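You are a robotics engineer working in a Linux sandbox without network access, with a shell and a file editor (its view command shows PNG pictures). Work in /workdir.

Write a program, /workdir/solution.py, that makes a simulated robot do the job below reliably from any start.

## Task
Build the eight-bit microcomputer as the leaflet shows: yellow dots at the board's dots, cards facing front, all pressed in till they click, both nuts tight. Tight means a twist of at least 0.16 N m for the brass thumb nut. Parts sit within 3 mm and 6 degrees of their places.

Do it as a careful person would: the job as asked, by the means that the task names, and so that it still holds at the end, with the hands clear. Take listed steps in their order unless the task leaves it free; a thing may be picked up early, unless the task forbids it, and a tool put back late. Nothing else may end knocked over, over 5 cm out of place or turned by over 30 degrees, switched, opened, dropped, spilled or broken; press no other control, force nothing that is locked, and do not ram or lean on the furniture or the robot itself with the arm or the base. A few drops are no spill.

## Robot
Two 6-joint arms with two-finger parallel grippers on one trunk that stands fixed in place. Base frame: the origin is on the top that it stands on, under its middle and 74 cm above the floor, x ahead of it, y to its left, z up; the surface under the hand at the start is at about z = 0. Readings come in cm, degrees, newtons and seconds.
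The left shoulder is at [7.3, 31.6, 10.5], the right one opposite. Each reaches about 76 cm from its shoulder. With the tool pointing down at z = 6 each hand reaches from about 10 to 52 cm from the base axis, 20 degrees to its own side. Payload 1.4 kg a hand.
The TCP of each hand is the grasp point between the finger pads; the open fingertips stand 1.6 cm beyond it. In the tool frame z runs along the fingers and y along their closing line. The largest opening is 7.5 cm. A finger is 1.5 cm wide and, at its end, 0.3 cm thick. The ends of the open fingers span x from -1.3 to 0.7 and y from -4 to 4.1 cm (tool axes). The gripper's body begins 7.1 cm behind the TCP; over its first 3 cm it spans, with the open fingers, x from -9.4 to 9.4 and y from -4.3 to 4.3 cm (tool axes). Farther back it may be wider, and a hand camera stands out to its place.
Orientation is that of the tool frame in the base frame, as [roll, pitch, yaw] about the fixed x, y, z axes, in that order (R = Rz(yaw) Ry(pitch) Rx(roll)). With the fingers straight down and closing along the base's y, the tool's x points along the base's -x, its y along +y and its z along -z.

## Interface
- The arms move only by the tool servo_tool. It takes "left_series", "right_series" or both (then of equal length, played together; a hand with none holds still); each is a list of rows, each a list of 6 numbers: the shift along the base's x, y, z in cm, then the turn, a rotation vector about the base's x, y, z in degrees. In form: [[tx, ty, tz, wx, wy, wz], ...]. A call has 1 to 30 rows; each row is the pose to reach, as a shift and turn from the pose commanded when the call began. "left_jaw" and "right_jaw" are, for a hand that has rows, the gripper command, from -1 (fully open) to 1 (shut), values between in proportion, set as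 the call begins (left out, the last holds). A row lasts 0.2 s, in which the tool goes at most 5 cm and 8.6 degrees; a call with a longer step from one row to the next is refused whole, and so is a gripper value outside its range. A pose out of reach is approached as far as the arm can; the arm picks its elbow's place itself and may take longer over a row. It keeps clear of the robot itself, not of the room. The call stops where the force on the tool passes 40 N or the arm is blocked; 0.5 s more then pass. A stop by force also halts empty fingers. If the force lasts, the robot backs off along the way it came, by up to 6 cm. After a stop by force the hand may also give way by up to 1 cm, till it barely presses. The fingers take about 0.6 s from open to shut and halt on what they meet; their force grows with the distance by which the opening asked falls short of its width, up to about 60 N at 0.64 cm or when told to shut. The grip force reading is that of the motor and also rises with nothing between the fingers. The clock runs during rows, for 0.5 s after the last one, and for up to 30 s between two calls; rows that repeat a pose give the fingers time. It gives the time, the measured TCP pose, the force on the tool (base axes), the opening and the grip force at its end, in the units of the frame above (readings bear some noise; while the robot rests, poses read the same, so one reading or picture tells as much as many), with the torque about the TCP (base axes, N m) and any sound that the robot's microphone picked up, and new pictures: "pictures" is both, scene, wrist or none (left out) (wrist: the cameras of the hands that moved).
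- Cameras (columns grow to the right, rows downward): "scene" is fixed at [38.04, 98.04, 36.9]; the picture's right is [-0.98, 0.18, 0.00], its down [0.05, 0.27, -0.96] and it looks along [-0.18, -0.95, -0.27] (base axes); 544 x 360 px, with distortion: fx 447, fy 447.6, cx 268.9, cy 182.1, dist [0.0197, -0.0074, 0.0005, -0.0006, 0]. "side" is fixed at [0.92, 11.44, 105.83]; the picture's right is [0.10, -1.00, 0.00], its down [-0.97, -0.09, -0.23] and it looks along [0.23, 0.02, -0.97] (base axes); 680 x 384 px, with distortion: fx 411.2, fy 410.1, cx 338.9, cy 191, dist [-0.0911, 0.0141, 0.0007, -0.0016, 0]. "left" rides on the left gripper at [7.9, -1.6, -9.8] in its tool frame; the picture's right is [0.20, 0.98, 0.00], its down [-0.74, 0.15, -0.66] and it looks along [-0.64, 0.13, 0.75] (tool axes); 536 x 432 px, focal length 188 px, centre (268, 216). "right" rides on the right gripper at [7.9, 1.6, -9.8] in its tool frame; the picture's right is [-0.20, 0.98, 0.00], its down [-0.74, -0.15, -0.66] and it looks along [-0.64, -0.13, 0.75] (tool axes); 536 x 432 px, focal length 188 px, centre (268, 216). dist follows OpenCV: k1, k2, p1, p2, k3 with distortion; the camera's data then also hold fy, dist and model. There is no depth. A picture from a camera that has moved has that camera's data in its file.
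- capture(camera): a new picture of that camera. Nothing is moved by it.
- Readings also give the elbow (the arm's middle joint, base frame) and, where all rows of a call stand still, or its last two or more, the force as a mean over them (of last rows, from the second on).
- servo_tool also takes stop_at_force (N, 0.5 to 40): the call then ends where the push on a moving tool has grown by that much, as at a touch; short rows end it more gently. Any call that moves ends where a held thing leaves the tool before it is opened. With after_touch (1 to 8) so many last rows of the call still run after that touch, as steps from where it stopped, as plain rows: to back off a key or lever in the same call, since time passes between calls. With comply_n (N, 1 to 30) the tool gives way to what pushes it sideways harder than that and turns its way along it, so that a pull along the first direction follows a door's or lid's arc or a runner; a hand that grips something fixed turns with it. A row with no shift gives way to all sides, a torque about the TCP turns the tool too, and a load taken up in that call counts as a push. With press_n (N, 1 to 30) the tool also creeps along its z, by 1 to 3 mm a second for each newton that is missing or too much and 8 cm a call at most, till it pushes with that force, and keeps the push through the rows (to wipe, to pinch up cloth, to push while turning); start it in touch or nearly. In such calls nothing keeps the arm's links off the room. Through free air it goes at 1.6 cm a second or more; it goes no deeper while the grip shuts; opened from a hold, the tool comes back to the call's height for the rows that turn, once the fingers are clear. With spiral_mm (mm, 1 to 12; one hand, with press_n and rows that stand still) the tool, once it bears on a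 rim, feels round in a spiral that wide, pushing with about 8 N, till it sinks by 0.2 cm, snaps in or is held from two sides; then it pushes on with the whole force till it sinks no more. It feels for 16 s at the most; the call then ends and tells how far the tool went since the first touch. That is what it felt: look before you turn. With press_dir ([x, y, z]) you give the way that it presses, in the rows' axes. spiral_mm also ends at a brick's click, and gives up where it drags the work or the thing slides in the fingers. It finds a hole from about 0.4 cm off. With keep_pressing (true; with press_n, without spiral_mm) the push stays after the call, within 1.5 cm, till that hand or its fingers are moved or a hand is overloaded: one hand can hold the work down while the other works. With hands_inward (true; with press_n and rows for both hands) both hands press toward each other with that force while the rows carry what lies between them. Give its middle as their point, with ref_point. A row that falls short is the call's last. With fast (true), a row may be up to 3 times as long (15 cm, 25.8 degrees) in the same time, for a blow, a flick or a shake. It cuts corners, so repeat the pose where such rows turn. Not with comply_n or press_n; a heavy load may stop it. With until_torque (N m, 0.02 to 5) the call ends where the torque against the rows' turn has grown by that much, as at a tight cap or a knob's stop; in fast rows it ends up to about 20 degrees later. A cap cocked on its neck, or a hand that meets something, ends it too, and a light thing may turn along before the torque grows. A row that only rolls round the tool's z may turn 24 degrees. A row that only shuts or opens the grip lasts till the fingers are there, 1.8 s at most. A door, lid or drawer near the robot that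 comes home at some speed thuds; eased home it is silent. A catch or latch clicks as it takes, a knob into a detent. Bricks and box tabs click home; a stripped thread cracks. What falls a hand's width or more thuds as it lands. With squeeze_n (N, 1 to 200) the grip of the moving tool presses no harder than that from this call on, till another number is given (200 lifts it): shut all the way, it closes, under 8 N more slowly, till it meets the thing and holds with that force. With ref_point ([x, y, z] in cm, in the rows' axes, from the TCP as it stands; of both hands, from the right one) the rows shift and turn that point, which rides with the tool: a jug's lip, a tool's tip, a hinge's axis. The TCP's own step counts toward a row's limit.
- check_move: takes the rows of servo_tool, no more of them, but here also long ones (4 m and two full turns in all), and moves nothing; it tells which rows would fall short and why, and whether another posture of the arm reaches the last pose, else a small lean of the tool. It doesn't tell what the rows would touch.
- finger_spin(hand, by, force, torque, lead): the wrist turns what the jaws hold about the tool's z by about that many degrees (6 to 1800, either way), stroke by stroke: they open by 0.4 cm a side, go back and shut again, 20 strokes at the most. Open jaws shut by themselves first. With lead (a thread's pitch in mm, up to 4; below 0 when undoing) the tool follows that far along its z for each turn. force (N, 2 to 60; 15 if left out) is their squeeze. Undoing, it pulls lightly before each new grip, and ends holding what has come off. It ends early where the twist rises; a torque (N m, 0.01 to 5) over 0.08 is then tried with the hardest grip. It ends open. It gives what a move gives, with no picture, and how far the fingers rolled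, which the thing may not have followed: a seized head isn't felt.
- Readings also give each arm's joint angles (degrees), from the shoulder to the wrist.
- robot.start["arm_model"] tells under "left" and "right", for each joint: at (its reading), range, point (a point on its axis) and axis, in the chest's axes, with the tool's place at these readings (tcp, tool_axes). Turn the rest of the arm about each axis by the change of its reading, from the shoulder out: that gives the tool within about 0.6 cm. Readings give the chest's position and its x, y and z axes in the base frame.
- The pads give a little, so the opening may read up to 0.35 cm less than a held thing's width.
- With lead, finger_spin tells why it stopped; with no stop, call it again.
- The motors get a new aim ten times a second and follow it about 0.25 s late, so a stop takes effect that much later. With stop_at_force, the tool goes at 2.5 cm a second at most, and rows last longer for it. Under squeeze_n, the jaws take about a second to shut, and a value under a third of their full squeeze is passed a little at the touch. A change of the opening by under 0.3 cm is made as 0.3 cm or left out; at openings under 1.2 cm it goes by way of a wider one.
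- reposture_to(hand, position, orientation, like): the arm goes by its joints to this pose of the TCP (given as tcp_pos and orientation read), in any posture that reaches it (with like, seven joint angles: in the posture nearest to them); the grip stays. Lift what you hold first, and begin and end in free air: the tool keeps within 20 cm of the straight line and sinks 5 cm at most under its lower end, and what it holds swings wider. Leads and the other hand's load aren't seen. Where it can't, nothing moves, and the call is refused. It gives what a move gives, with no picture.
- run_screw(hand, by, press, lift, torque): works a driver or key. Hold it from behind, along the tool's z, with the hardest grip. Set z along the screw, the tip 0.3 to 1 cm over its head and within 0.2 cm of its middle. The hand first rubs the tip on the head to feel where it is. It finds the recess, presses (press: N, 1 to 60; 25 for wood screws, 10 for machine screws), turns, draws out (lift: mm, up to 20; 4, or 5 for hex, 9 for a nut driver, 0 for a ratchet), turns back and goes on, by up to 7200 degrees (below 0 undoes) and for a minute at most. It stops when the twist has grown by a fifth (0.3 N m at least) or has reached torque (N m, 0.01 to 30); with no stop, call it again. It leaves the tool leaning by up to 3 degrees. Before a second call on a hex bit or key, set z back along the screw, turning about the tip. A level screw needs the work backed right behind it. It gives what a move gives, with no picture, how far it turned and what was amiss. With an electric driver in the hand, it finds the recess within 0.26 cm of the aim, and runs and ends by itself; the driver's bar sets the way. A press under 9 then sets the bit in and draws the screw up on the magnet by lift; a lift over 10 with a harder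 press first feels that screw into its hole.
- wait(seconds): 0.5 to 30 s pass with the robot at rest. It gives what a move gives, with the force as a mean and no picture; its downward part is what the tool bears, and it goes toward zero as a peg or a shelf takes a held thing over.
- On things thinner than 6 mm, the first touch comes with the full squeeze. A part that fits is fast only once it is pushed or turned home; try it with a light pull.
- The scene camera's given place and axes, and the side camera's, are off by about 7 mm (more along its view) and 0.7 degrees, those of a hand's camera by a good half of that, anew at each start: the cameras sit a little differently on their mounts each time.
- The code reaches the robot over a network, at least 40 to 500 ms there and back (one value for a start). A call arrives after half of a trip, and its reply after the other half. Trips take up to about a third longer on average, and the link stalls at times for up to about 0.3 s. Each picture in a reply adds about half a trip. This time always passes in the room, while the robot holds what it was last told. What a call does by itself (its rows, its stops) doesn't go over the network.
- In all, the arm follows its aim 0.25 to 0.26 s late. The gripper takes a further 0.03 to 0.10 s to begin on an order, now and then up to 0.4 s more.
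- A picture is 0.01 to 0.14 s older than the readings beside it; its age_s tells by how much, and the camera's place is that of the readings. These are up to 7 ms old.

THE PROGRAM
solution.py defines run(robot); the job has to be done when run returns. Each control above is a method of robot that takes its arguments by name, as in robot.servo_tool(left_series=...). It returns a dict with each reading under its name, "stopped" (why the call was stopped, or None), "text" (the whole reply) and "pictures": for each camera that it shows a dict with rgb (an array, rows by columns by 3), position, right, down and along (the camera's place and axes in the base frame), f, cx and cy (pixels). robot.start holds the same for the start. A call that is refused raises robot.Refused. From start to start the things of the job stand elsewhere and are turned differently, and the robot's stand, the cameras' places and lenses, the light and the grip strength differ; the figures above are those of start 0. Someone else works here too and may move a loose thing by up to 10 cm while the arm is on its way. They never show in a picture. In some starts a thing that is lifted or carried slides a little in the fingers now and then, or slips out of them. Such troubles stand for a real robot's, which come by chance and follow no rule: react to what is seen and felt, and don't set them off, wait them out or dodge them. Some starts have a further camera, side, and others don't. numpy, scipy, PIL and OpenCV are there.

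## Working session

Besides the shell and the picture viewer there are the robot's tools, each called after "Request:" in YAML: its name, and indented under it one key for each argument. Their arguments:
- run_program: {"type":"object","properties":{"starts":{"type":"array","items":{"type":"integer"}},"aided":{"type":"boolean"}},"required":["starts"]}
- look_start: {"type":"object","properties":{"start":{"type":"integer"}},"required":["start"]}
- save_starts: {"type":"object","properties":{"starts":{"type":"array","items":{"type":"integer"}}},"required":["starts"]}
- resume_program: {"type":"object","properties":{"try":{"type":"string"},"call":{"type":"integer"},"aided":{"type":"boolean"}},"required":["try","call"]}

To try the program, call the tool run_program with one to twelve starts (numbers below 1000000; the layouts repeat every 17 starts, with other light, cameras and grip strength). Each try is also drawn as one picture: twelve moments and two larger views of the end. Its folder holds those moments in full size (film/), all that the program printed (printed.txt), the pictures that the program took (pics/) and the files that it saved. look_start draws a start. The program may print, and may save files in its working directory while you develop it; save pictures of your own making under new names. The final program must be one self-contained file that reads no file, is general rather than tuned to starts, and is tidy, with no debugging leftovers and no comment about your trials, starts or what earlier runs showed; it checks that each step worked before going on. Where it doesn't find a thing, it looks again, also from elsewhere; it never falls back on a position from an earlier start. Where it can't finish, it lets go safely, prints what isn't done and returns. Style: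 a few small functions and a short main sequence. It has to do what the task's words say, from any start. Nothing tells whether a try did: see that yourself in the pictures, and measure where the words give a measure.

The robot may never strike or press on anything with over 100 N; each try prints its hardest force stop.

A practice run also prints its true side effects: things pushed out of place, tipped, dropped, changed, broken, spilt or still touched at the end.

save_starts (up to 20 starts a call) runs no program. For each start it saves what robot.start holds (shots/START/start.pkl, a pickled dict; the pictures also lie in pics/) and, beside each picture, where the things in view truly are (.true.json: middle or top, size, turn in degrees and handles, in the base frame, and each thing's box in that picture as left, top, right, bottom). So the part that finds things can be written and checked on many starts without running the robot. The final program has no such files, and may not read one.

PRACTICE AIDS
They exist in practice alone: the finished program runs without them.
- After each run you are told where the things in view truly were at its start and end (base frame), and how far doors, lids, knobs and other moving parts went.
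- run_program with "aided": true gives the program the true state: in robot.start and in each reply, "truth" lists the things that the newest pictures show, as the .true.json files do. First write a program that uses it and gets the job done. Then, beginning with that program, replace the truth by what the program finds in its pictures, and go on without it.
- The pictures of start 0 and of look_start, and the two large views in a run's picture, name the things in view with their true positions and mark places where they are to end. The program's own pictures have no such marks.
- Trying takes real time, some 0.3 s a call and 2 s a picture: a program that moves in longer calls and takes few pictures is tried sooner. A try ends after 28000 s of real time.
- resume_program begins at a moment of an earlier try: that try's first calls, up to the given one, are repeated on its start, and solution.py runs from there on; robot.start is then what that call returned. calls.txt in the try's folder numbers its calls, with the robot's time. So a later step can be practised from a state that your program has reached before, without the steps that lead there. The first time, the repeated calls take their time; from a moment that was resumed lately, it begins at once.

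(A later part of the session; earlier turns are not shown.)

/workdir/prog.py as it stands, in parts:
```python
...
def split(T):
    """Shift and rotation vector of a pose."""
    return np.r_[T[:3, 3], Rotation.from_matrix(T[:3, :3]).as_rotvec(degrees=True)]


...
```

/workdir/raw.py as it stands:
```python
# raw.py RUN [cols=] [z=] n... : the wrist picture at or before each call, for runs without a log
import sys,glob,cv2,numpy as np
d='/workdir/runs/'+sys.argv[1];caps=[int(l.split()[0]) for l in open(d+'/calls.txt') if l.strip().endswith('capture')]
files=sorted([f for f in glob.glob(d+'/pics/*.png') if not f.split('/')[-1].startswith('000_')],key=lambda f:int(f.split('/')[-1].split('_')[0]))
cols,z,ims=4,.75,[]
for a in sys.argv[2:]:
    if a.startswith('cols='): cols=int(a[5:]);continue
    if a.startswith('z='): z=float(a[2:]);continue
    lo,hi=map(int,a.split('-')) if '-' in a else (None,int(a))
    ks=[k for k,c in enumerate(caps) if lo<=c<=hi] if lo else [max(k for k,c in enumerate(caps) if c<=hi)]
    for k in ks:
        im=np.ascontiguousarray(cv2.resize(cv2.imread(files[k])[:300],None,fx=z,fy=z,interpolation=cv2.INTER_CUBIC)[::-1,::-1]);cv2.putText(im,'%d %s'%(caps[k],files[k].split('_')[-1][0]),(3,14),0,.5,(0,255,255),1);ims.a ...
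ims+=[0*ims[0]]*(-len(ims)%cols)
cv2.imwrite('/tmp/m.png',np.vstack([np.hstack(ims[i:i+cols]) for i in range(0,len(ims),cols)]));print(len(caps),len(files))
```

```bash
cd /workdir; awk '$1>=70 && $1<=420 {printf "%s%s ", $1, substr($4,1,2)}' runs/044_start262/calls.txt; echo; python raw.py 044_start262 cols=5 z=0.6 100-330
```

```text
70se 71ch 72se 73ch 74se 75ch 76se 77ca 78se 79se 80se 81se 82se 83ca 84ch 85ch 86se 87se 88ca 89ch 90se 91ca 92ch 93ch 94se 95se 96ca 97se 98se 99se 100ca 101ch 102se 103ch 104se 105ch 106se 107ch 108se 109ca 110ch 111se 112ca 113ch 114ch 115se 116se 117ca 118se 119se 120se 121se 122se 123se 124se 125ca 126ch 127se 128ca 129ch 130se 131ca 132ch 133ch 134se 135se 136se 137se 138se 139se 140se 141se 142se 143se 144se 145re 146re 147se 148se 149ca 150ch 151ch 152se 153se 154se 155ca 156ch 157se 158ca 159ch 160se 161ch 162se 163ch 164se 165ca 166ch 167se 168ca 169ch 170se 171ch 172se 173ch 174se 175ch 176se 177ca 178se 179se 180se 181ca 182se 183ca 184ch 185ch 186se 187se 188ca 189ch 190se 191ch 192se 193ch 194se 195ca 196ch 197ch 198se 199se 200ca 201se 202se 203se 204ca 205ch 206se 207ch 208se 209ch 210se 211ca 212ch 213se 214ch 215se 216ch 217se 218ca 219ch 220ch 221se 222se 223ca 224se 225se 226se 227se 228se 229se 230ca 231ch 232se 233ca 234ch 235ch 236se 237se 238se 239se 240se 241se 242se 243se 244se 245se 246se 247se 248re 249re 250se 251se 252ca 253ch 254ch 255se 256se 257se 258ca 259ch 260se 261ca 262ch 263se 264ch 265se 266ch 267se 268ch 269se 270ca 271se 272se 273se 274ca 275se 276se 277se 278se 279ch 280ch 281se 282se 283se 284ca 285ch 286se 287ca 288ch 289se 290ch 291ch 292se 293ch 294se 295ca 296se 297se 298se 299se 300se 301ca 302ch 303ch 304se 305se 306ca 307ch 308se 309ca 310ch 311ch 312se 313se 314ca 315se 316se 317se 318ca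 319ch 320se 321ch 322se 323ch 324se 325ch 326se 327ch 328se 329ch 330se 331ch 332se 333ch 334se 335ca 336ch 337se 338ch 339se 340ch 341se 342ca 343ch 344ch 345se 346se 347ca 348se 349se 350se 351se 352se 353se 354ca 355ch 356se 357ch 358se 359ca 360ch 361ch 362se 363se 364se 365se 366se 367ch 368ch 369se 370se 371se 372ca 373ch 374se 375ca 376ch 377se 378ch 379ch 380se 381ch 382se 383ca 384ch 385se 386ca 387ch 388se 389ca 390se 391se 392se 393se 394se 395ca 396ch 397ch 398se 399se 400ca 401ch 402se 403ca 404ch 405ch 406se 407se 408ca 409se 410se 411se 412ca 413ch 414se 415ch 416se 417ch 418se 419ch 420se 
391 391
```

View /tmp/m.png

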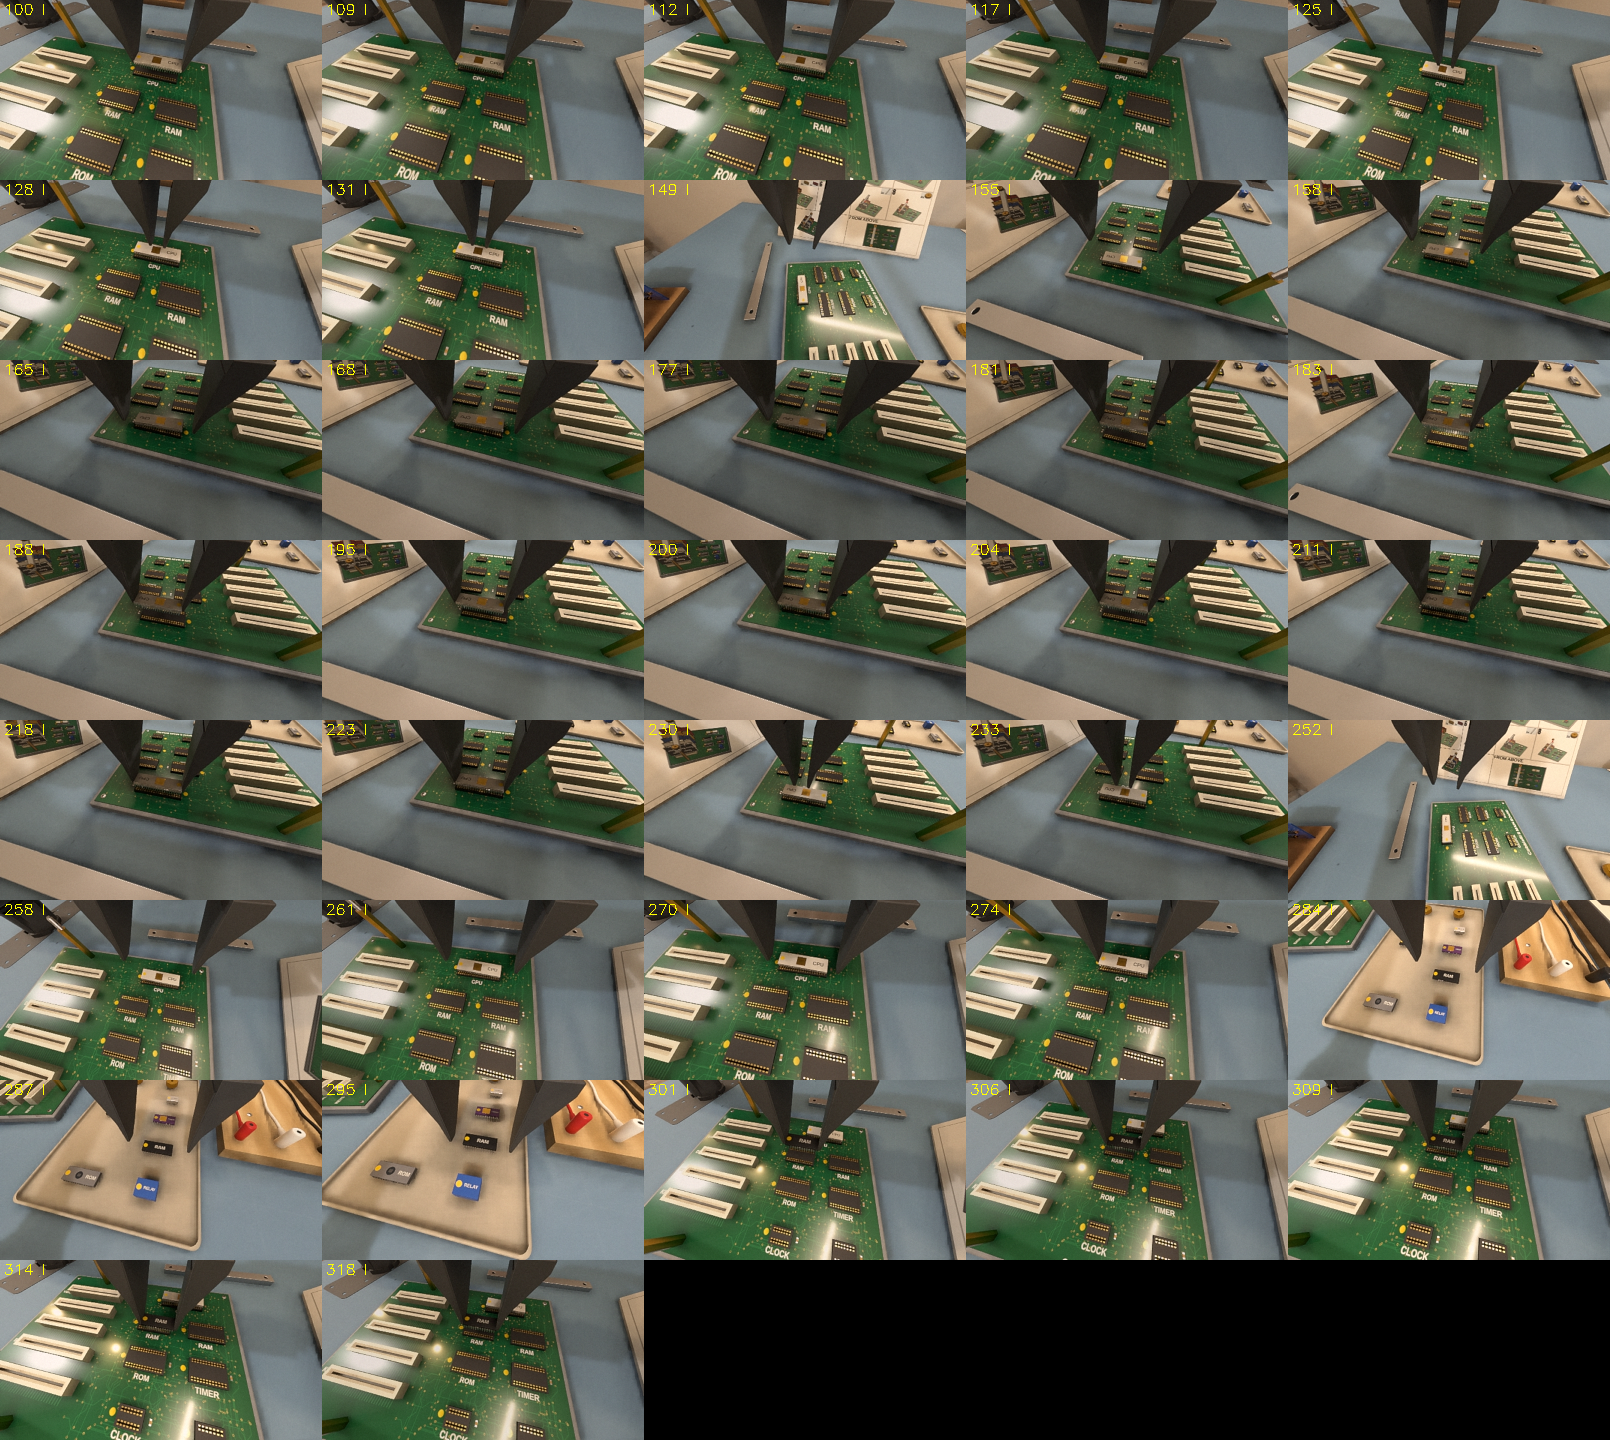

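```bash
cd /workdir; for f in runs/0{38,39,40,42,43}_start*/log.txt; do if grep -q "may stand askew" $f; then echo "== $f"; grep -n -B14 -A8 "may stand askew" $f | grep -v "settle\|hindrance" | cut -c1-170 | tail -n +1 | head -48; fi; done 2>/dev/null | head -230
```

```text
== runs/038_start186/log.txt
676-[818]     held w 0.27 q 0.40 moved 0.00 rel [-0.18 -0.04  1.11 -0.02] true [0.03 0.04 1.   0.   1.  ]
678-[822]     see board  w 0.27 q 0.40  [-0.01 -0.   -0.04  0.07  0.02 -0.18]
679-[822]     held w 0.27 q 0.40 moved 0.00 rel [-0.01  0.02  1.11  0.21] true [0.13 0.06 0.9  0.   1.  ]
680-[824]    push 10 [-0.1 -0.1 12. ] [-0.09  0.02 -0.09]
681-[825]     see board  w 0.27 q 0.40  [-0.07 -0.02 -0.1   0.17  0.08 -0.09]
682-[825]     held w 0.27 q 0.40 moved 0.00 rel [-0.03  0.02  0.67  0.24] true [0.13 0.06 0.5  0.   1.  ]
683-[825]   landed [0.  0.  0.8] miss [-0.03  0.02 -0.13] true [0.13 0.06 0.5  0.   1.  ]
684-[826]    push 10 [ 0.8  0.7 12. ] [-0.01 -0.   -0.01]
685-[827]    push 13 [-0.1 -0.8 16.1] [-0.01  0.01 -0.03]
686-[828]    push 16 [ 1.5 -1.6 18.9] [-0.04  0.01 -0.04]
687-[829]    push 19 [ 0.1 -1.2 21.6] [-0.03  0.01 -0.04]
688-[830]    push 22 [ 0.9  0.5 24.3] [-0.06  0.08 -0.1 ]
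689-[831]    push 25 [ 0.6 -0.2 26.6] [-0.07  0.09 -0.27]
690:[832] SETBACK the blue card may stand askew
691-[832]  recover
692-[841]   confirm board ['0.36/0.52', '0.36/0.52', '0.36/0.52', '0.36/0.52', '0.35/0.51'] [23.15 -6.07  0.08  0.76  0.25 -8.1 ]
693-[841]     see board  w 0.41 q 0.52 1 [-0.03 -0.02 -0.01 -0.05 -0.    0.1 ]
694-[841] FIT blue card real 1763 cpu 130
695-[841]  insert
696-[846]     see board  w 0.30 q 0.43 3 [-0.32 -0.31  0.12  0.04  1.03  0.88]
697-[846]     held w 0.30 q 0.43 moved 0.00 rel [ 0.21  0.24  3.13 -0.79] true [ 0.3   0.28  2.9  -1.    2.  ]
698-[846]  gauge
== runs/043_start109/log.txt
84-[127]     held w 0.31 q 0.49 moved 0.00 rel [-0.09 -0.18  1.13 -0.21] true [ 0.04 -0.16  1.1   0.    1.  ]
86-[136]     see board  w 0.32 q 0.50  [ 0.04  0.   -0.    0.   -0.05 -0.02]
87-[136]     held w 0.32 q 0.50 moved 0.00 rel [-0.    0.02  1.16  0.19] true [0.08 0.03 1.1  0.   1.  ]
88-[140]    push 10 [-0.4  0.4 12.3] [ 0.04  0.   -0.21]
89-[141]     see board  w 0.30 q 0.49  [ 0.09 -0.03 -0.07 -0.01 -0.14 -0.03]
90-[141]     held w 0.30 q 0.49 moved 0.00 rel [-0.1  -0.02  0.43  0.23] true [ 0.06 -0.06  0.3   0.    1.  ]
91-[141]   landed [0.  0.  0.8] miss [-0.1  -0.02 -0.37] true [ 0.06 -0.06  0.3   0.    1.  ]
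92-[142]    push 10 [-1.2  0.1 15.5] [ 0.01  0.   -0.03]
93-[143]    push 13 [-0.5  1.  17.4] [ 0.06 -0.04 -0.05]
94-[144]    push 16 [ 0.2  0.5 20.2] [ 0.03  0.03 -0.06]
95-[145]    push 19 [ 0.5  0.7 24. ] [ 0.03 -0.01 -0.04]
96-[146]    push 22 [-0.7  0.6 24.2] [ 0.01 -0.04 -0.22]
97-[147]    push 25 [-2.9  0.  27.2] [-0.03  0.03 -0.2 ]
98:[148] SETBACK the red card may stand askew
99-[148]  recover
100-[153]   confirm board ['0.34/0.52', '0.11/0.12', '0.14/0.13', '0.34/0.52', '0.19/0.22'] [30.38 22.87 -0.11  0.36  1.09 13.22]
101-[153]     see board  w 0.39 q 0.52 1 [ 0.03 -0.01  0.01 -0.03 -0.08  0.  ]
102-[153] FIT red card real 357 cpu 73
103-[153]  insert
104-[155]     see board  w 0.34 q 0.51 3 [ 0.06  0.05  0.07 -0.27  0.05  0.33]
105-[155]     held w 0.34 q 0.51 moved 0.00 rel [ 0.27 -0.14  3.47 -0.25] true [ 0.26 -0.24  3.4   0.    0.  ]
106-[155]  gauge
```

```bash
cd /workdir; grep -n "reposture" runs/044_start262/calls.txt | awk '{printf "%s ", $1}' | sed 's/:[0-9]*//g'; echo; wc -l runs/044_start262/calls.txt; cat runs/044_start262/printed.txt | tail -30
```

```text
1 3 145 146 248 249 1234 1235 1358 1359 1427 1428 1495 1496 1514 1515 1577 1578 1689 1690 1894 1895 2390 2404 2667 2682 2687 2688 
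2690 runs/044_start262/calls.txt
```

```bash
cd /workdir; sed -n 60,150p runs/043_start109/log.txt | grep -v "settle\|hindrance" | cut -c1-170; echo; sed -n 696,760p runs/038_start186/log.txt | grep -v "settle\|hindrance\|see board" | cut -c1-170
```

```text
[89]     see rack  w 0.22 q 0.35  [-0.18 -0.1  -0.03 -0.27 -0.31  0.3 ]
[92]     see rack  w 0.26 q 0.38  [ 0.    0.04  0.03  0.3  -0.44  0.1 ]
[94]    grip 0.7 57.9
[97]   came_along False q 0.48
[97]   drawn 3 slot 0.0 w 0.31 q 0.48 [ 0.14  0.06  0.07  0.25  0.24 -0.24] dist 2.68
[97]  insert
[101]     see board  w 0.33 q 0.51 3 [-0.68 -1.12  0.16 -0.27  0.2  -2.65]
[101]     held w 0.33 q 0.51 moved 0.00 rel [0.74 0.77 3.21 2.76] true [0.79 0.79 3.2  3.   1.  ]
[101]  gauge
[106]     see board  w 0.34 q 0.47  [0.02 0.15 0.08 0.03 0.08 0.27]
[106]     held w 0.34 q 0.47 moved 0.00 rel [ 1.53 -0.14  2.24 -0.19] true [ 1.59 -0.13  2.3   0.    0.  ]
[109]     see board  w 0.31 q 0.46  [ 0.04 -0.07 -0.07 -0.13 -0.04 -0.03]
[109]     held w 0.31 q 0.46 moved 0.00 rel [ 1.14  0.07  1.4  -0.18] true [1.22 0.06 1.4  0.   1.  ]
[113]    push 10 [-3.3 -0.1 13. ] [ 0.04  0.05 -0.07]
[114]     see board  w 0.31 q 0.46  [ 0.14  0.02 -0.13  0.11 -0.16  0.  ]
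[114]     held w 0.31 q 0.46 moved 0.00 rel [ 1.17  0.07  0.73 -0.19] true [1.22 0.06 0.7  0.   1.  ]
[114]   landed [1.2 0.  0.8] miss [-0.03  0.07 -0.07] true [1.22 0.06 0.7  0.   1.  ]
[116]   height 0.07
[118]     see board  w 0.32 q 0.49  [-0.18 -0.19  0.2  -0.16  0.04 -0.16]
[118]     held w 0.32 q 0.49 moved 0.00 rel [ 0.43 -0.08  1.86  0.11] true [ 0.47 -0.06  1.8   0.    0.  ]
[127]     see board  w 0.31 q 0.49  [ 0.06  0.23 -0.06  0.19  0.07  0.21]
[127]     held w 0.31 q 0.49 moved 0.00 rel [-0.09 -0.18  1.13 -0.21] true [ 0.04 -0.16  1.1   0.    1.  ]
[136]     see board  w 0.32 q 0.50  [ 0.04  0.   -0.    0.   -0.05 -0.02]
[136]     held w 0.32 q 0.50 moved 0.00 rel [-0.    0.02  1.16  0.19] true [0.08 0.03 1.1  0.   1.  ]
[140]    push 10 [-0.4  0.4 12.3] [ 0.04  0.   -0.21]
[141]     see board  w 0.30 q 0.49  [ 0.09 -0.03 -0.07 -0.01 -0.14 -0.03]
[141]     held w 0.30 q 0.49 moved 0.00 rel [-0.1  -0.02  0.43  0.23] true [ 0.06 -0.06  0.3   0.    1.  ]
[141]   landed [0.  0.  0.8] miss [-0.1  -0.02 -0.37] true [ 0.06 -0.06  0.3   0.    1.  ]
[142]    push 10 [-1.2  0.1 15.5] [ 0.01  0.   -0.03]
[143]    push 13 [-0.5  1.  17.4] [ 0.06 -0.04 -0.05]
[144]    push 16 [ 0.2  0.5 20.2] [ 0.03  0.03 -0.06]
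[145]    push 19 [ 0.5  0.7 24. ] [ 0.03 -0.01 -0.04]
[146]    push 22 [-0.7  0.6 24.2] [ 0.01 -0.04 -0.22]
[147]    push 25 [-2.9  0.  27.2] [-0.03  0.03 -0.2 ]
[148] SETBACK the red card may stand askew
[148]  recover
[153]   confirm board ['0.34/0.52', '0.11/0.12', '0.14/0.13', '0.34/0.52', '0.19/0.22'] [30.38 22.87 -0.11  0.36  1.09 13.22]
[153]     see board  w 0.39 q 0.52 1 [ 0.03 -0.01  0.01 -0.03 -0.08  0.  ]
[153] FIT red card real 357 cpu 73
[153]  insert
[155]     see board  w 0.34 q 0.51 3 [ 0.06  0.05  0.07 -0.27  0.05  0.33]
[155]     held w 0.34 q 0.51 moved 0.00 rel [ 0.27 -0.14  3.47 -0.25] true [ 0.26 -0.24  3.4   0.    0.  ]
[155]  gauge
[160]     see board  w 0.33 q 0.46  [ 0.07  0.08 -0.01  0.14 -0.17 -0.02]
[160]     held w 0.33 q 0.46 moved 0.00 rel [ 1.53 -0.13  2.78  0.36] true [ 1.52 -0.12  2.8   0.    0.  ]
[165]     see board  w 0.30 q 0.45  [ 0.03 -0.09 -0.04 -0.14 -0.01 -0.02]
[165]     held w 0.30 q 0.45 moved 0.00 rel [ 1.17  0.03  1.8  -0.04] true [ 1.23 -0.05  1.7   0.    1.  ]
[169]    push 10 [-2.  -1.3 13.1] [ 0.04  0.06 -0.04]
[170]     see board  w 0.30 q 0.46  [ 0.16  0.04 -0.09  0.09 -0.31  0.  ]
[170]     held w 0.30 q 0.46 moved 0.00 rel [ 1.11  0.05  0.83 -0.05] true [ 1.23 -0.05  0.7   0.    1.  ]
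[170]   landed [1.2 0.  0.8] miss [-0.09  0.05  0.03] true [ 1.23 -0.05  0.7   0.    1.  ]
[175]     see board  w 0.30 q 0.50  [-0.23 -0.02  0.16 -0.07  0.42  0.01]
[175]     held w 0.30 q 0.50 moved 0.00 rel [-0.65 -0.08  2.2   0.16] true [-0.64 -0.13  2.1   0.    1.  ]
[182]     see board  w 0.29 q 0.48  [ 0.05 -0.05 -0.04 -0.09 -0.09 -0.09]
[182]     held w 0.29 q 0.48 moved 0.00 rel [-1.32  0.08  1.86  0.15] true [-1.22  0.    1.8   0.    1.  ]
[186]    push 10 [-0.4  0.6 14. ] [ 0.05  0.04 -0.09]
[187]     see board  w 0.28 q 0.46  [ 0.12  0.02 -0.09  0.23 -0.26 -0.08]
[187]     held w 0.28 q 0.46 moved 0.00 rel [-1.32  0.08  0.69  0.11] true [-1.22  0.    0.5   0.    2.  ]
[187]   landed [-1.2  0.   0.8] miss [-0.12  0.08 -0.11] true [-1.22  0.    0.5   0.    2.  ]
[189]   gauged both [-0.16  0.    0.05  0.    1.71 -0.  ]
[191]     see board  w 0.30 q 0.49  [-0.08  0.07  0.07 -0.04  0.12  0.1 ]
[191]     held w 0.30 q 0.49 moved 0.00 rel [ 0.11  0.04  1.46 -0.22] true [ 0.31 -0.04  1.4   0.    0.  ]
[202]     see board  w 0.31 q 0.47  [-0.02 -0.05  0.   -0.13  0.12 -0.02]
[202]     held w 0.31 q 0.47 moved 0.00 rel [-0.02  0.08  1.1   0.03] true [0.11 0.   1.   0.   0.  ]
[206]    push 10 [-2.8  0.4 13.8] [ 0.06  0.05 -0.15]
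[207]     see board  w 0.29 q 0.47  [ 0.11  0.03 -0.07  0.15 -0.14  0.02]
[207]     held w 0.29 q 0.47 moved 0.00 rel [-0.06  0.    0.55  0.01] true [ 0.09 -0.1   0.5   0.    0.  ]
[207]   landed [0.  0.  0.8] miss [-0.06  0.   -0.25] true [ 0.09 -0.1   0.5   0.    0.  ]
[208]    push 10 [-3.  -0.7 14.1] [ 0.    0.01 -0.01]
[209]   !! None ['heard: snap']
[209]    push 13 [ 0.4 -0.3 11.6] [ 0.03 -0.01 -0.44]
[211]    opening +1.5
[213]  withdraw
[218] END real 424 cpu 77

[846]     held w 0.30 q 0.43 moved 0.00 rel [ 0.21  0.24  3.13 -0.79] true [ 0.3   0.28  2.9  -1.    2.  ]
[846]  gauge
[851]     held w 0.30 q 0.40 moved 0.00 rel [ 1.06 -0.11  2.49 -0.42] true [ 1.26 -0.09  2.4   0.    1.  ]
[854]     held w 0.30 q 0.40 moved 0.00 rel [ 1.11 -0.03  1.78 -0.1 ] true [1.25 0.01 1.6  0.   1.  ]
[856]    push 10 [-0.2 -2.  11.7] [-0.03  0.05 -0.14]
[857]     held w 0.28 q 0.40 moved 0.00 rel [ 1.06  0.06  0.79 -0.16] true [1.24 0.11 0.6  0.   1.  ]
[857]   landed [1.2 0.  0.8] miss [-0.14  0.06 -0.01] true [1.24 0.11 0.6  0.   1.  ]
[862]     held w 0.29 q 0.43 moved 0.00 rel [-1.08  0.21  2.11  0.26] true [-0.9   0.21  2.    0.    1.  ]
[864]     held w 0.28 q 0.42 moved 0.00 rel [-1.25 -0.03  1.82 -0.1 ] true [-1.07 -0.01  1.7   0.    1.  ]
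[866]    push 10 [ 0.4 -0.1 11.1] [-0.04  0.02 -0.16]
[867]     held w 0.26 q 0.43 moved 0.00 rel [-1.28  0.04  0.88 -0.25] true [-1.08  0.09  0.7   0.    1.  ]
[867]   landed [-1.2  0.   0.8] miss [-0.08  0.04  0.08] true [-1.08  0.09  0.7   0.    1.  ]
[869]   gauged both [ 0.1   0.   -0.03  0.   -1.03 -0.  ]
[871]     held w 0.28 q 0.39 moved 0.00 rel [ 0.13 -0.13  1.51 -0.29] true [ 0.26 -0.13  1.4   0.    1.  ]
[874]     held w 0.27 q 0.39 moved 0.00 rel [-0.09  0.02  1.04  0.38] true [0.03 0.04 1.   1.   0.  ]
[876]    push 10 [-0.2  0.9 10.8] [-0.05  0.02 -0.15]
[877]     held w 0.26 q 0.40 moved 0.00 rel [-0.01 -0.06  0.61  0.1 ] true [0.13 0.06 0.5  0.   0.  ]
[877]   landed [0.  0.  0.8] miss [-0.01 -0.06 -0.19] true [0.13 0.06 0.5  0.   0.  ]
[878]    push 10 [ 1.3 -2.1 12.2] [-0.03 -0.01 -0.01]
[879]    push 13 [-1.4  0.1 14.4] [-0.01  0.01 -0.04]
[880]   !! None ['heard: snap']
[880]    push 16 [-0.5 -0.1 13.7] [-0.04 -0.03 -0.56]
[882]    opening +1.4
[884] FIT white card real 1874 cpu 133
[886]  plan white card left tilt 5 [-13.4   11.35 103.59  60.55  92.26  80.68] None 0.5s
[889]    opening +2.8
[891]     see rack  w 0.36 q 0.37 3 [ 0.01  0.04  0.15  0.27  0.11 -0.05]
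[892]  grip
[894]     see rack  w 0.36 q 0.33  [ 0.17 -0.02 -0.14  0.47 -0.09  0.  ]
[900]     see rack  w 0.27 q 0.34  [-0.16  0.14  0.13 -0.51 -0.08  0.02]
[905]     see rack  w 0.27 q 0.36  [-0.01  0.02 -0.06 -0.02  0.04 -0.05]
[908]     see rack  w 0.27 q 0.35  [-0.01  0.04  0.    0.07  0.04  0.07]
[910]    grip 0.71 51.8
[913]   drawn 3 slot 4.2 w 0.30 q 0.42 [ 0.13 -0.2   0.03  0.13  0.03 -0.22] dist 2.57
[913]  insert
[917]     held w 0.25 q 0.39 moved 0.00 rel [ 0.2  -0.25  3.18 -0.01] true [ 0.24 -0.26  3.3   0.    1.  ]
[917]  gauge
[922]     held w 0.22 q 0.36 moved 0.00 rel [ 1.18 -0.11  2.08 -0.11] true [ 1.23 -0.12  2.2   0.    1.  ]
[925]     held w 0.21 q 0.36 moved 0.00 rel [ 1.07  0.01  1.32 -0.29] true [1.1  0.07 1.5  0.   0.  ]
[927]    push 10 [ 0.1 -4.  10.6] [-0.04  0.02 -0.14]
[928]     held w 0.21 q 0.37 moved 0.00 rel [ 1.01  0.13  0.61 -0.39] true [1.09 0.17 0.8  0.   0.  ]
[928]   landed [1.2 0.  0.8] miss [-0.19  0.13 -0.19] true [1.09 0.17 0.8  0.   0.  ]
[930]   height 0.19
```

```bash
cd /workdir; cat > /tmp/cp.py <<'E'
import glob,re,numpy as np
rows=[]
for f in sorted(glob.glob('runs/04[023]_start*/log.txt')+glob.glob('runs/03[89]_start*/log.txt')):
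    part='';seq=None
    for l in open(f):
        m=re.search(r'FIT (.*?) real',l)
        if m: part=m.group(1);seq=None
        if 'card' not in part: continue
        if 'landed [' in l:
            t=re.findall(r'true \[(.*?)\]',l);seq=[t[0].split()[2] if t else '?']
        m=re.search(r'push (\d+) \[(.*?)\] \[(.*?)\]',l)
        if m and seq is not None:
            seq.append('%s:%.0f/%.2f'%(m.group(1),float(m.group(2).split()[2]),float(m.group(3).split()[2])))
        if seq and ('heard' in l): seq.append('CLICK')
        if seq and ('opening' in l or 'SETBACK' in l):
            rows.append((f[5:18],part,seq));seq=None
for r in rows:
    if len(r[2])>=7: print(*r[:2],*r[2])
print(len(rows))
E
python /tmp/cp.py | cut -c1-200
```

```text
038_start173/ red card 0.5 10:13/-0.01 13:14/-0.04 16:19/-0.16 19:22/-0.03 CLICK 22:25/-0.48
038_start179/ red card 0.5 10:10/-0.02 13:11/-0.06 16:16/-0.05 19:17/-0.05 CLICK 22:19/-0.56
038_start179/ white card 0.5 10:11/-0.05 13:14/-0.05 16:16/-0.04 19:19/-0.05 CLICK 22:19/-0.51
038_start182/ red card 0.5 10:11/-0.02 13:11/-0.04 16:12/-0.07 19:16/-0.07 CLICK 22:17/-0.50
038_start182/ yellow card 0.5 10:11/-0.01 13:11/-0.08 16:12/-0.04 19:16/-0.06 CLICK 22:18/-0.51
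038_start182/ blue card 0.5 10:8/-0.02 13:11/-0.05 16:13/-0.06 19:18/-0.05 22:20/-0.15 CLICK 25:24/-0.54
038_start182/ white card 0.5 10:9/-0.01 13:13/-0.06 16:16/-0.05 19:18/-0.08 22:21/-0.07 CLICK 25:20/-0.42
038_start182/ black card 0.5 10:12/-0.02 13:12/-0.06 16:14/-0.05 19:13/-0.38 CLICK 22:23/-0.22
038_start183/ yellow card 0.5 10:11/-0.03 13:13/-0.07 16:14/-0.07 19:18/-0.16 22:20/-0.10 CLICK 25:22/-0.54
038_start183/ blue card 0.6 10:10/-0.02 13:13/-0.07 16:13/-0.12 19:17/-0.09 CLICK 22:17/-0.51
038_start183/ black card 0.6 10:11/-0.03 13:12/-0.06 16:16/-0.12 19:18/-0.07 CLICK 22:19/-0.51
038_start184/ yellow card 0.6 10:7/-0.01 13:12/-0.17 16:16/-0.05 19:16/-0.04 CLICK 22:20/-0.49
038_start184/ white card 0.6 10:7/-0.04 13:10/-0.14 16:13/-0.06 19:17/-0.10 CLICK 22:16/-0.49
038_start186/ blue card 0.5 10:12/-0.01 13:16/-0.03 16:19/-0.04 19:22/-0.04 22:24/-0.10 25:27/-0.27
039_start188/ red card 0.5 10:11/-0.06 13:14/-0.05 16:18/-0.03 19:20/-0.11 CLICK 22:24/-0.45
039_start192/ black card 0.5 10:11/-0.05 13:14/-0.02 16:16/-0.04 19:20/-0.03 CLICK 22:18/-0.44
039_start199/ red card 0.6 10:10/-0.06 13:12/-0.11 16:16/-0.05 19:18/-0.05 CLICK 22:17/-0.48
039_start199/ yellow card 0.5 10:10/-0.04 13:13/-0.10 16:16/-0.04 19:18/-0.05 22:18/-0.07 25:22/-0.13 CLICK 28:24/-0.50
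039_start199/ blue card 0.5 10:9/-0.03 13:13/-0.11 16:17/-0.06 19:20/-0.04 CLICK 22:19/-0.46
039_start199/ white card 0.5 10:12/-0.04 13:15/-0.05 16:17/-0.13 19:19/-0.07 CLICK 22:19/-0.42
039_start199/ black card 0.5 10:10/-0.02 13:12/-0.04 16:15/-0.08 19:19/-0.07 CLICK 22:21/-0.48
039_start200/ red card 0.5 10:7/-0.03 13:13/-0.04 16:15/-0.08 19:18/-0.13 CLICK 22:16/-0.51
039_start200/ yellow card 0.5 10:11/-0.04 13:10/-0.07 16:17/-0.08 19:15/-0.09 CLICK 22:18/-0.43
039_start200/ blue card 0.5 10:10/-0.09 13:12/-0.10 16:14/-0.05 19:18/-0.06 22:18/-0.09 CLICK 25:21/-0.41
039_start200/ white card 0.5 10:9/-0.03 13:12/-0.06 16:13/-0.05 19:17/-0.11 CLICK 22:16/-0.47
039_start201/ red card 0.5 10:10/-0.01 13:11/-0.06 16:14/-0.06 19:18/-0.12 CLICK 22:19/-0.44
039_start201/ yellow card 0.5 10:9/-0.00 13:10/-0.10 16:15/-0.04 19:18/-0.08 CLICK 22:18/-0.50
039_start201/ black card 0.6 10:9/-0.02 13:13/-0.07 16:13/-0.05 19:16/-0.05 CLICK 22:18/-0.61
039_start203/ black card 0.3 10:12/-0.15 13:16/-0.05 16:19/-0.05 19:21/-0.20 CLICK 22:22/-0.55
040_start205/ yellow card 0.5 10:13/-0.02 13:16/-0.04 16:19/-0.16 19:21/-0.36 CLICK 22:23/-0.56
040_start211/ yellow card 0.5 10:13/-0.02 13:17/-0.07 16:19/-0.09 19:24/-0.09 CLICK 22:23/-0.35
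040_start211/ white card 0.5 10:13/-0.02 13:17/-0.03 16:18/-0.03 19:22/-0.03 22:24/-0.14 CLICK 25:25/-0.48
040_start211/ black card 0.5 10:14/-0.02 13:17/-0.08 16:21/-0.04 19:22/-0.02 CLICK 22:22/-0.52
040_start218/ red card 0.5 10:11/-0.04 13:10/-0.16 16:13/-0.07 19:18/-0.04 CLICK 22:20/-0.37
040_start218/ blue card 0.6 10:10/-0.08 13:14/-0.10 16:12/-0.03 19:16/-0.09 CLICK 22:19/-0.49
040_start218/ white card 0.5 10:9/-0.03 13:10/-0.12 16:14/-0.05 19:16/-0.06 CLICK 22:16/-0.51
042_start204/ blue card 0.6 10:12/-0.04 13:16/-0.02 16:18/-0.09 19:22/-0.02 CLICK 22:23/-0.50
042_start213/ red card 0.6 10:10/-0.06 13:10/-0.10 16:15/-0.07 19:18/-0.11 CLICK 22:19/-0.44
042_start213/ yellow card 0.5 10:11/-0.02 13:15/-0.04 16:16/-0.03 19:18/-0.08 CLICK 22:18/-0.53
042_start216/ red card 0.5 10:8/-0.01 13:12/-0.06 16:15/-0.04 19:12/-0.12 22:20/-0.07 CLICK 25:22/-0.52
042_start216/ yellow card 0.5 10:9/-0.05 13:14/-0.07 16:14/-0.05 19:18/-0.08 22:20/-0.09 CLICK 25:22/-0.48
042_start216/ blue card 0.5 10:10/-0.03 13:14/-0.06 16:16/-0.05 19:19/-0.10 CLICK 22:20/-0.48
042_start216/ white card 0.5 10:10/-0.01 13:11/-0.05 16:17/-0.04 19:19/-0.14 CLICK 22:20/-0.43
042_start216/ black card 0.6 10:11/-0.02 13:13/-0.06 16:17/-0.10 19:20/-0.09 22:22/-0.05 CLICK 25:23/-0.41
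042_start217/ red card 0.5 10:9/-0.02 13:10/-0.05 16:13/-0.09 19:15/-0.10 CLICK 22:15/-0.50
042_start217/ yellow card 0.6 10:11/-0.05 13:10/-0.07 16:16/-0.08 19:18/-0.13 CLICK 22:19/-0.46
042_start217/ blue card 0.6 10:12/-0.00 13:12/-0.07 16:12/-0.11 19:17/-0.12 CLICK 22:15/-0.50
042_start217/ white card 0.5 10:7/-0.02 13:11/-0.02 16:14/-0.04 19:17/-0.17 22:18/-0.10 CLICK 25:19/-0.47
042_start225/ blue card 0.4 10:13/-0.01 13:16/-0.02 16:20/-0.04 19:22/-0.10 CLICK 22:22/-0.47
043_start109/ red card 0.3 10:16/-0.03 13:17/-0.05 16:20/-0.06 19:24/-0.04 22:24/-0.22 25:27/-0.20
238
```

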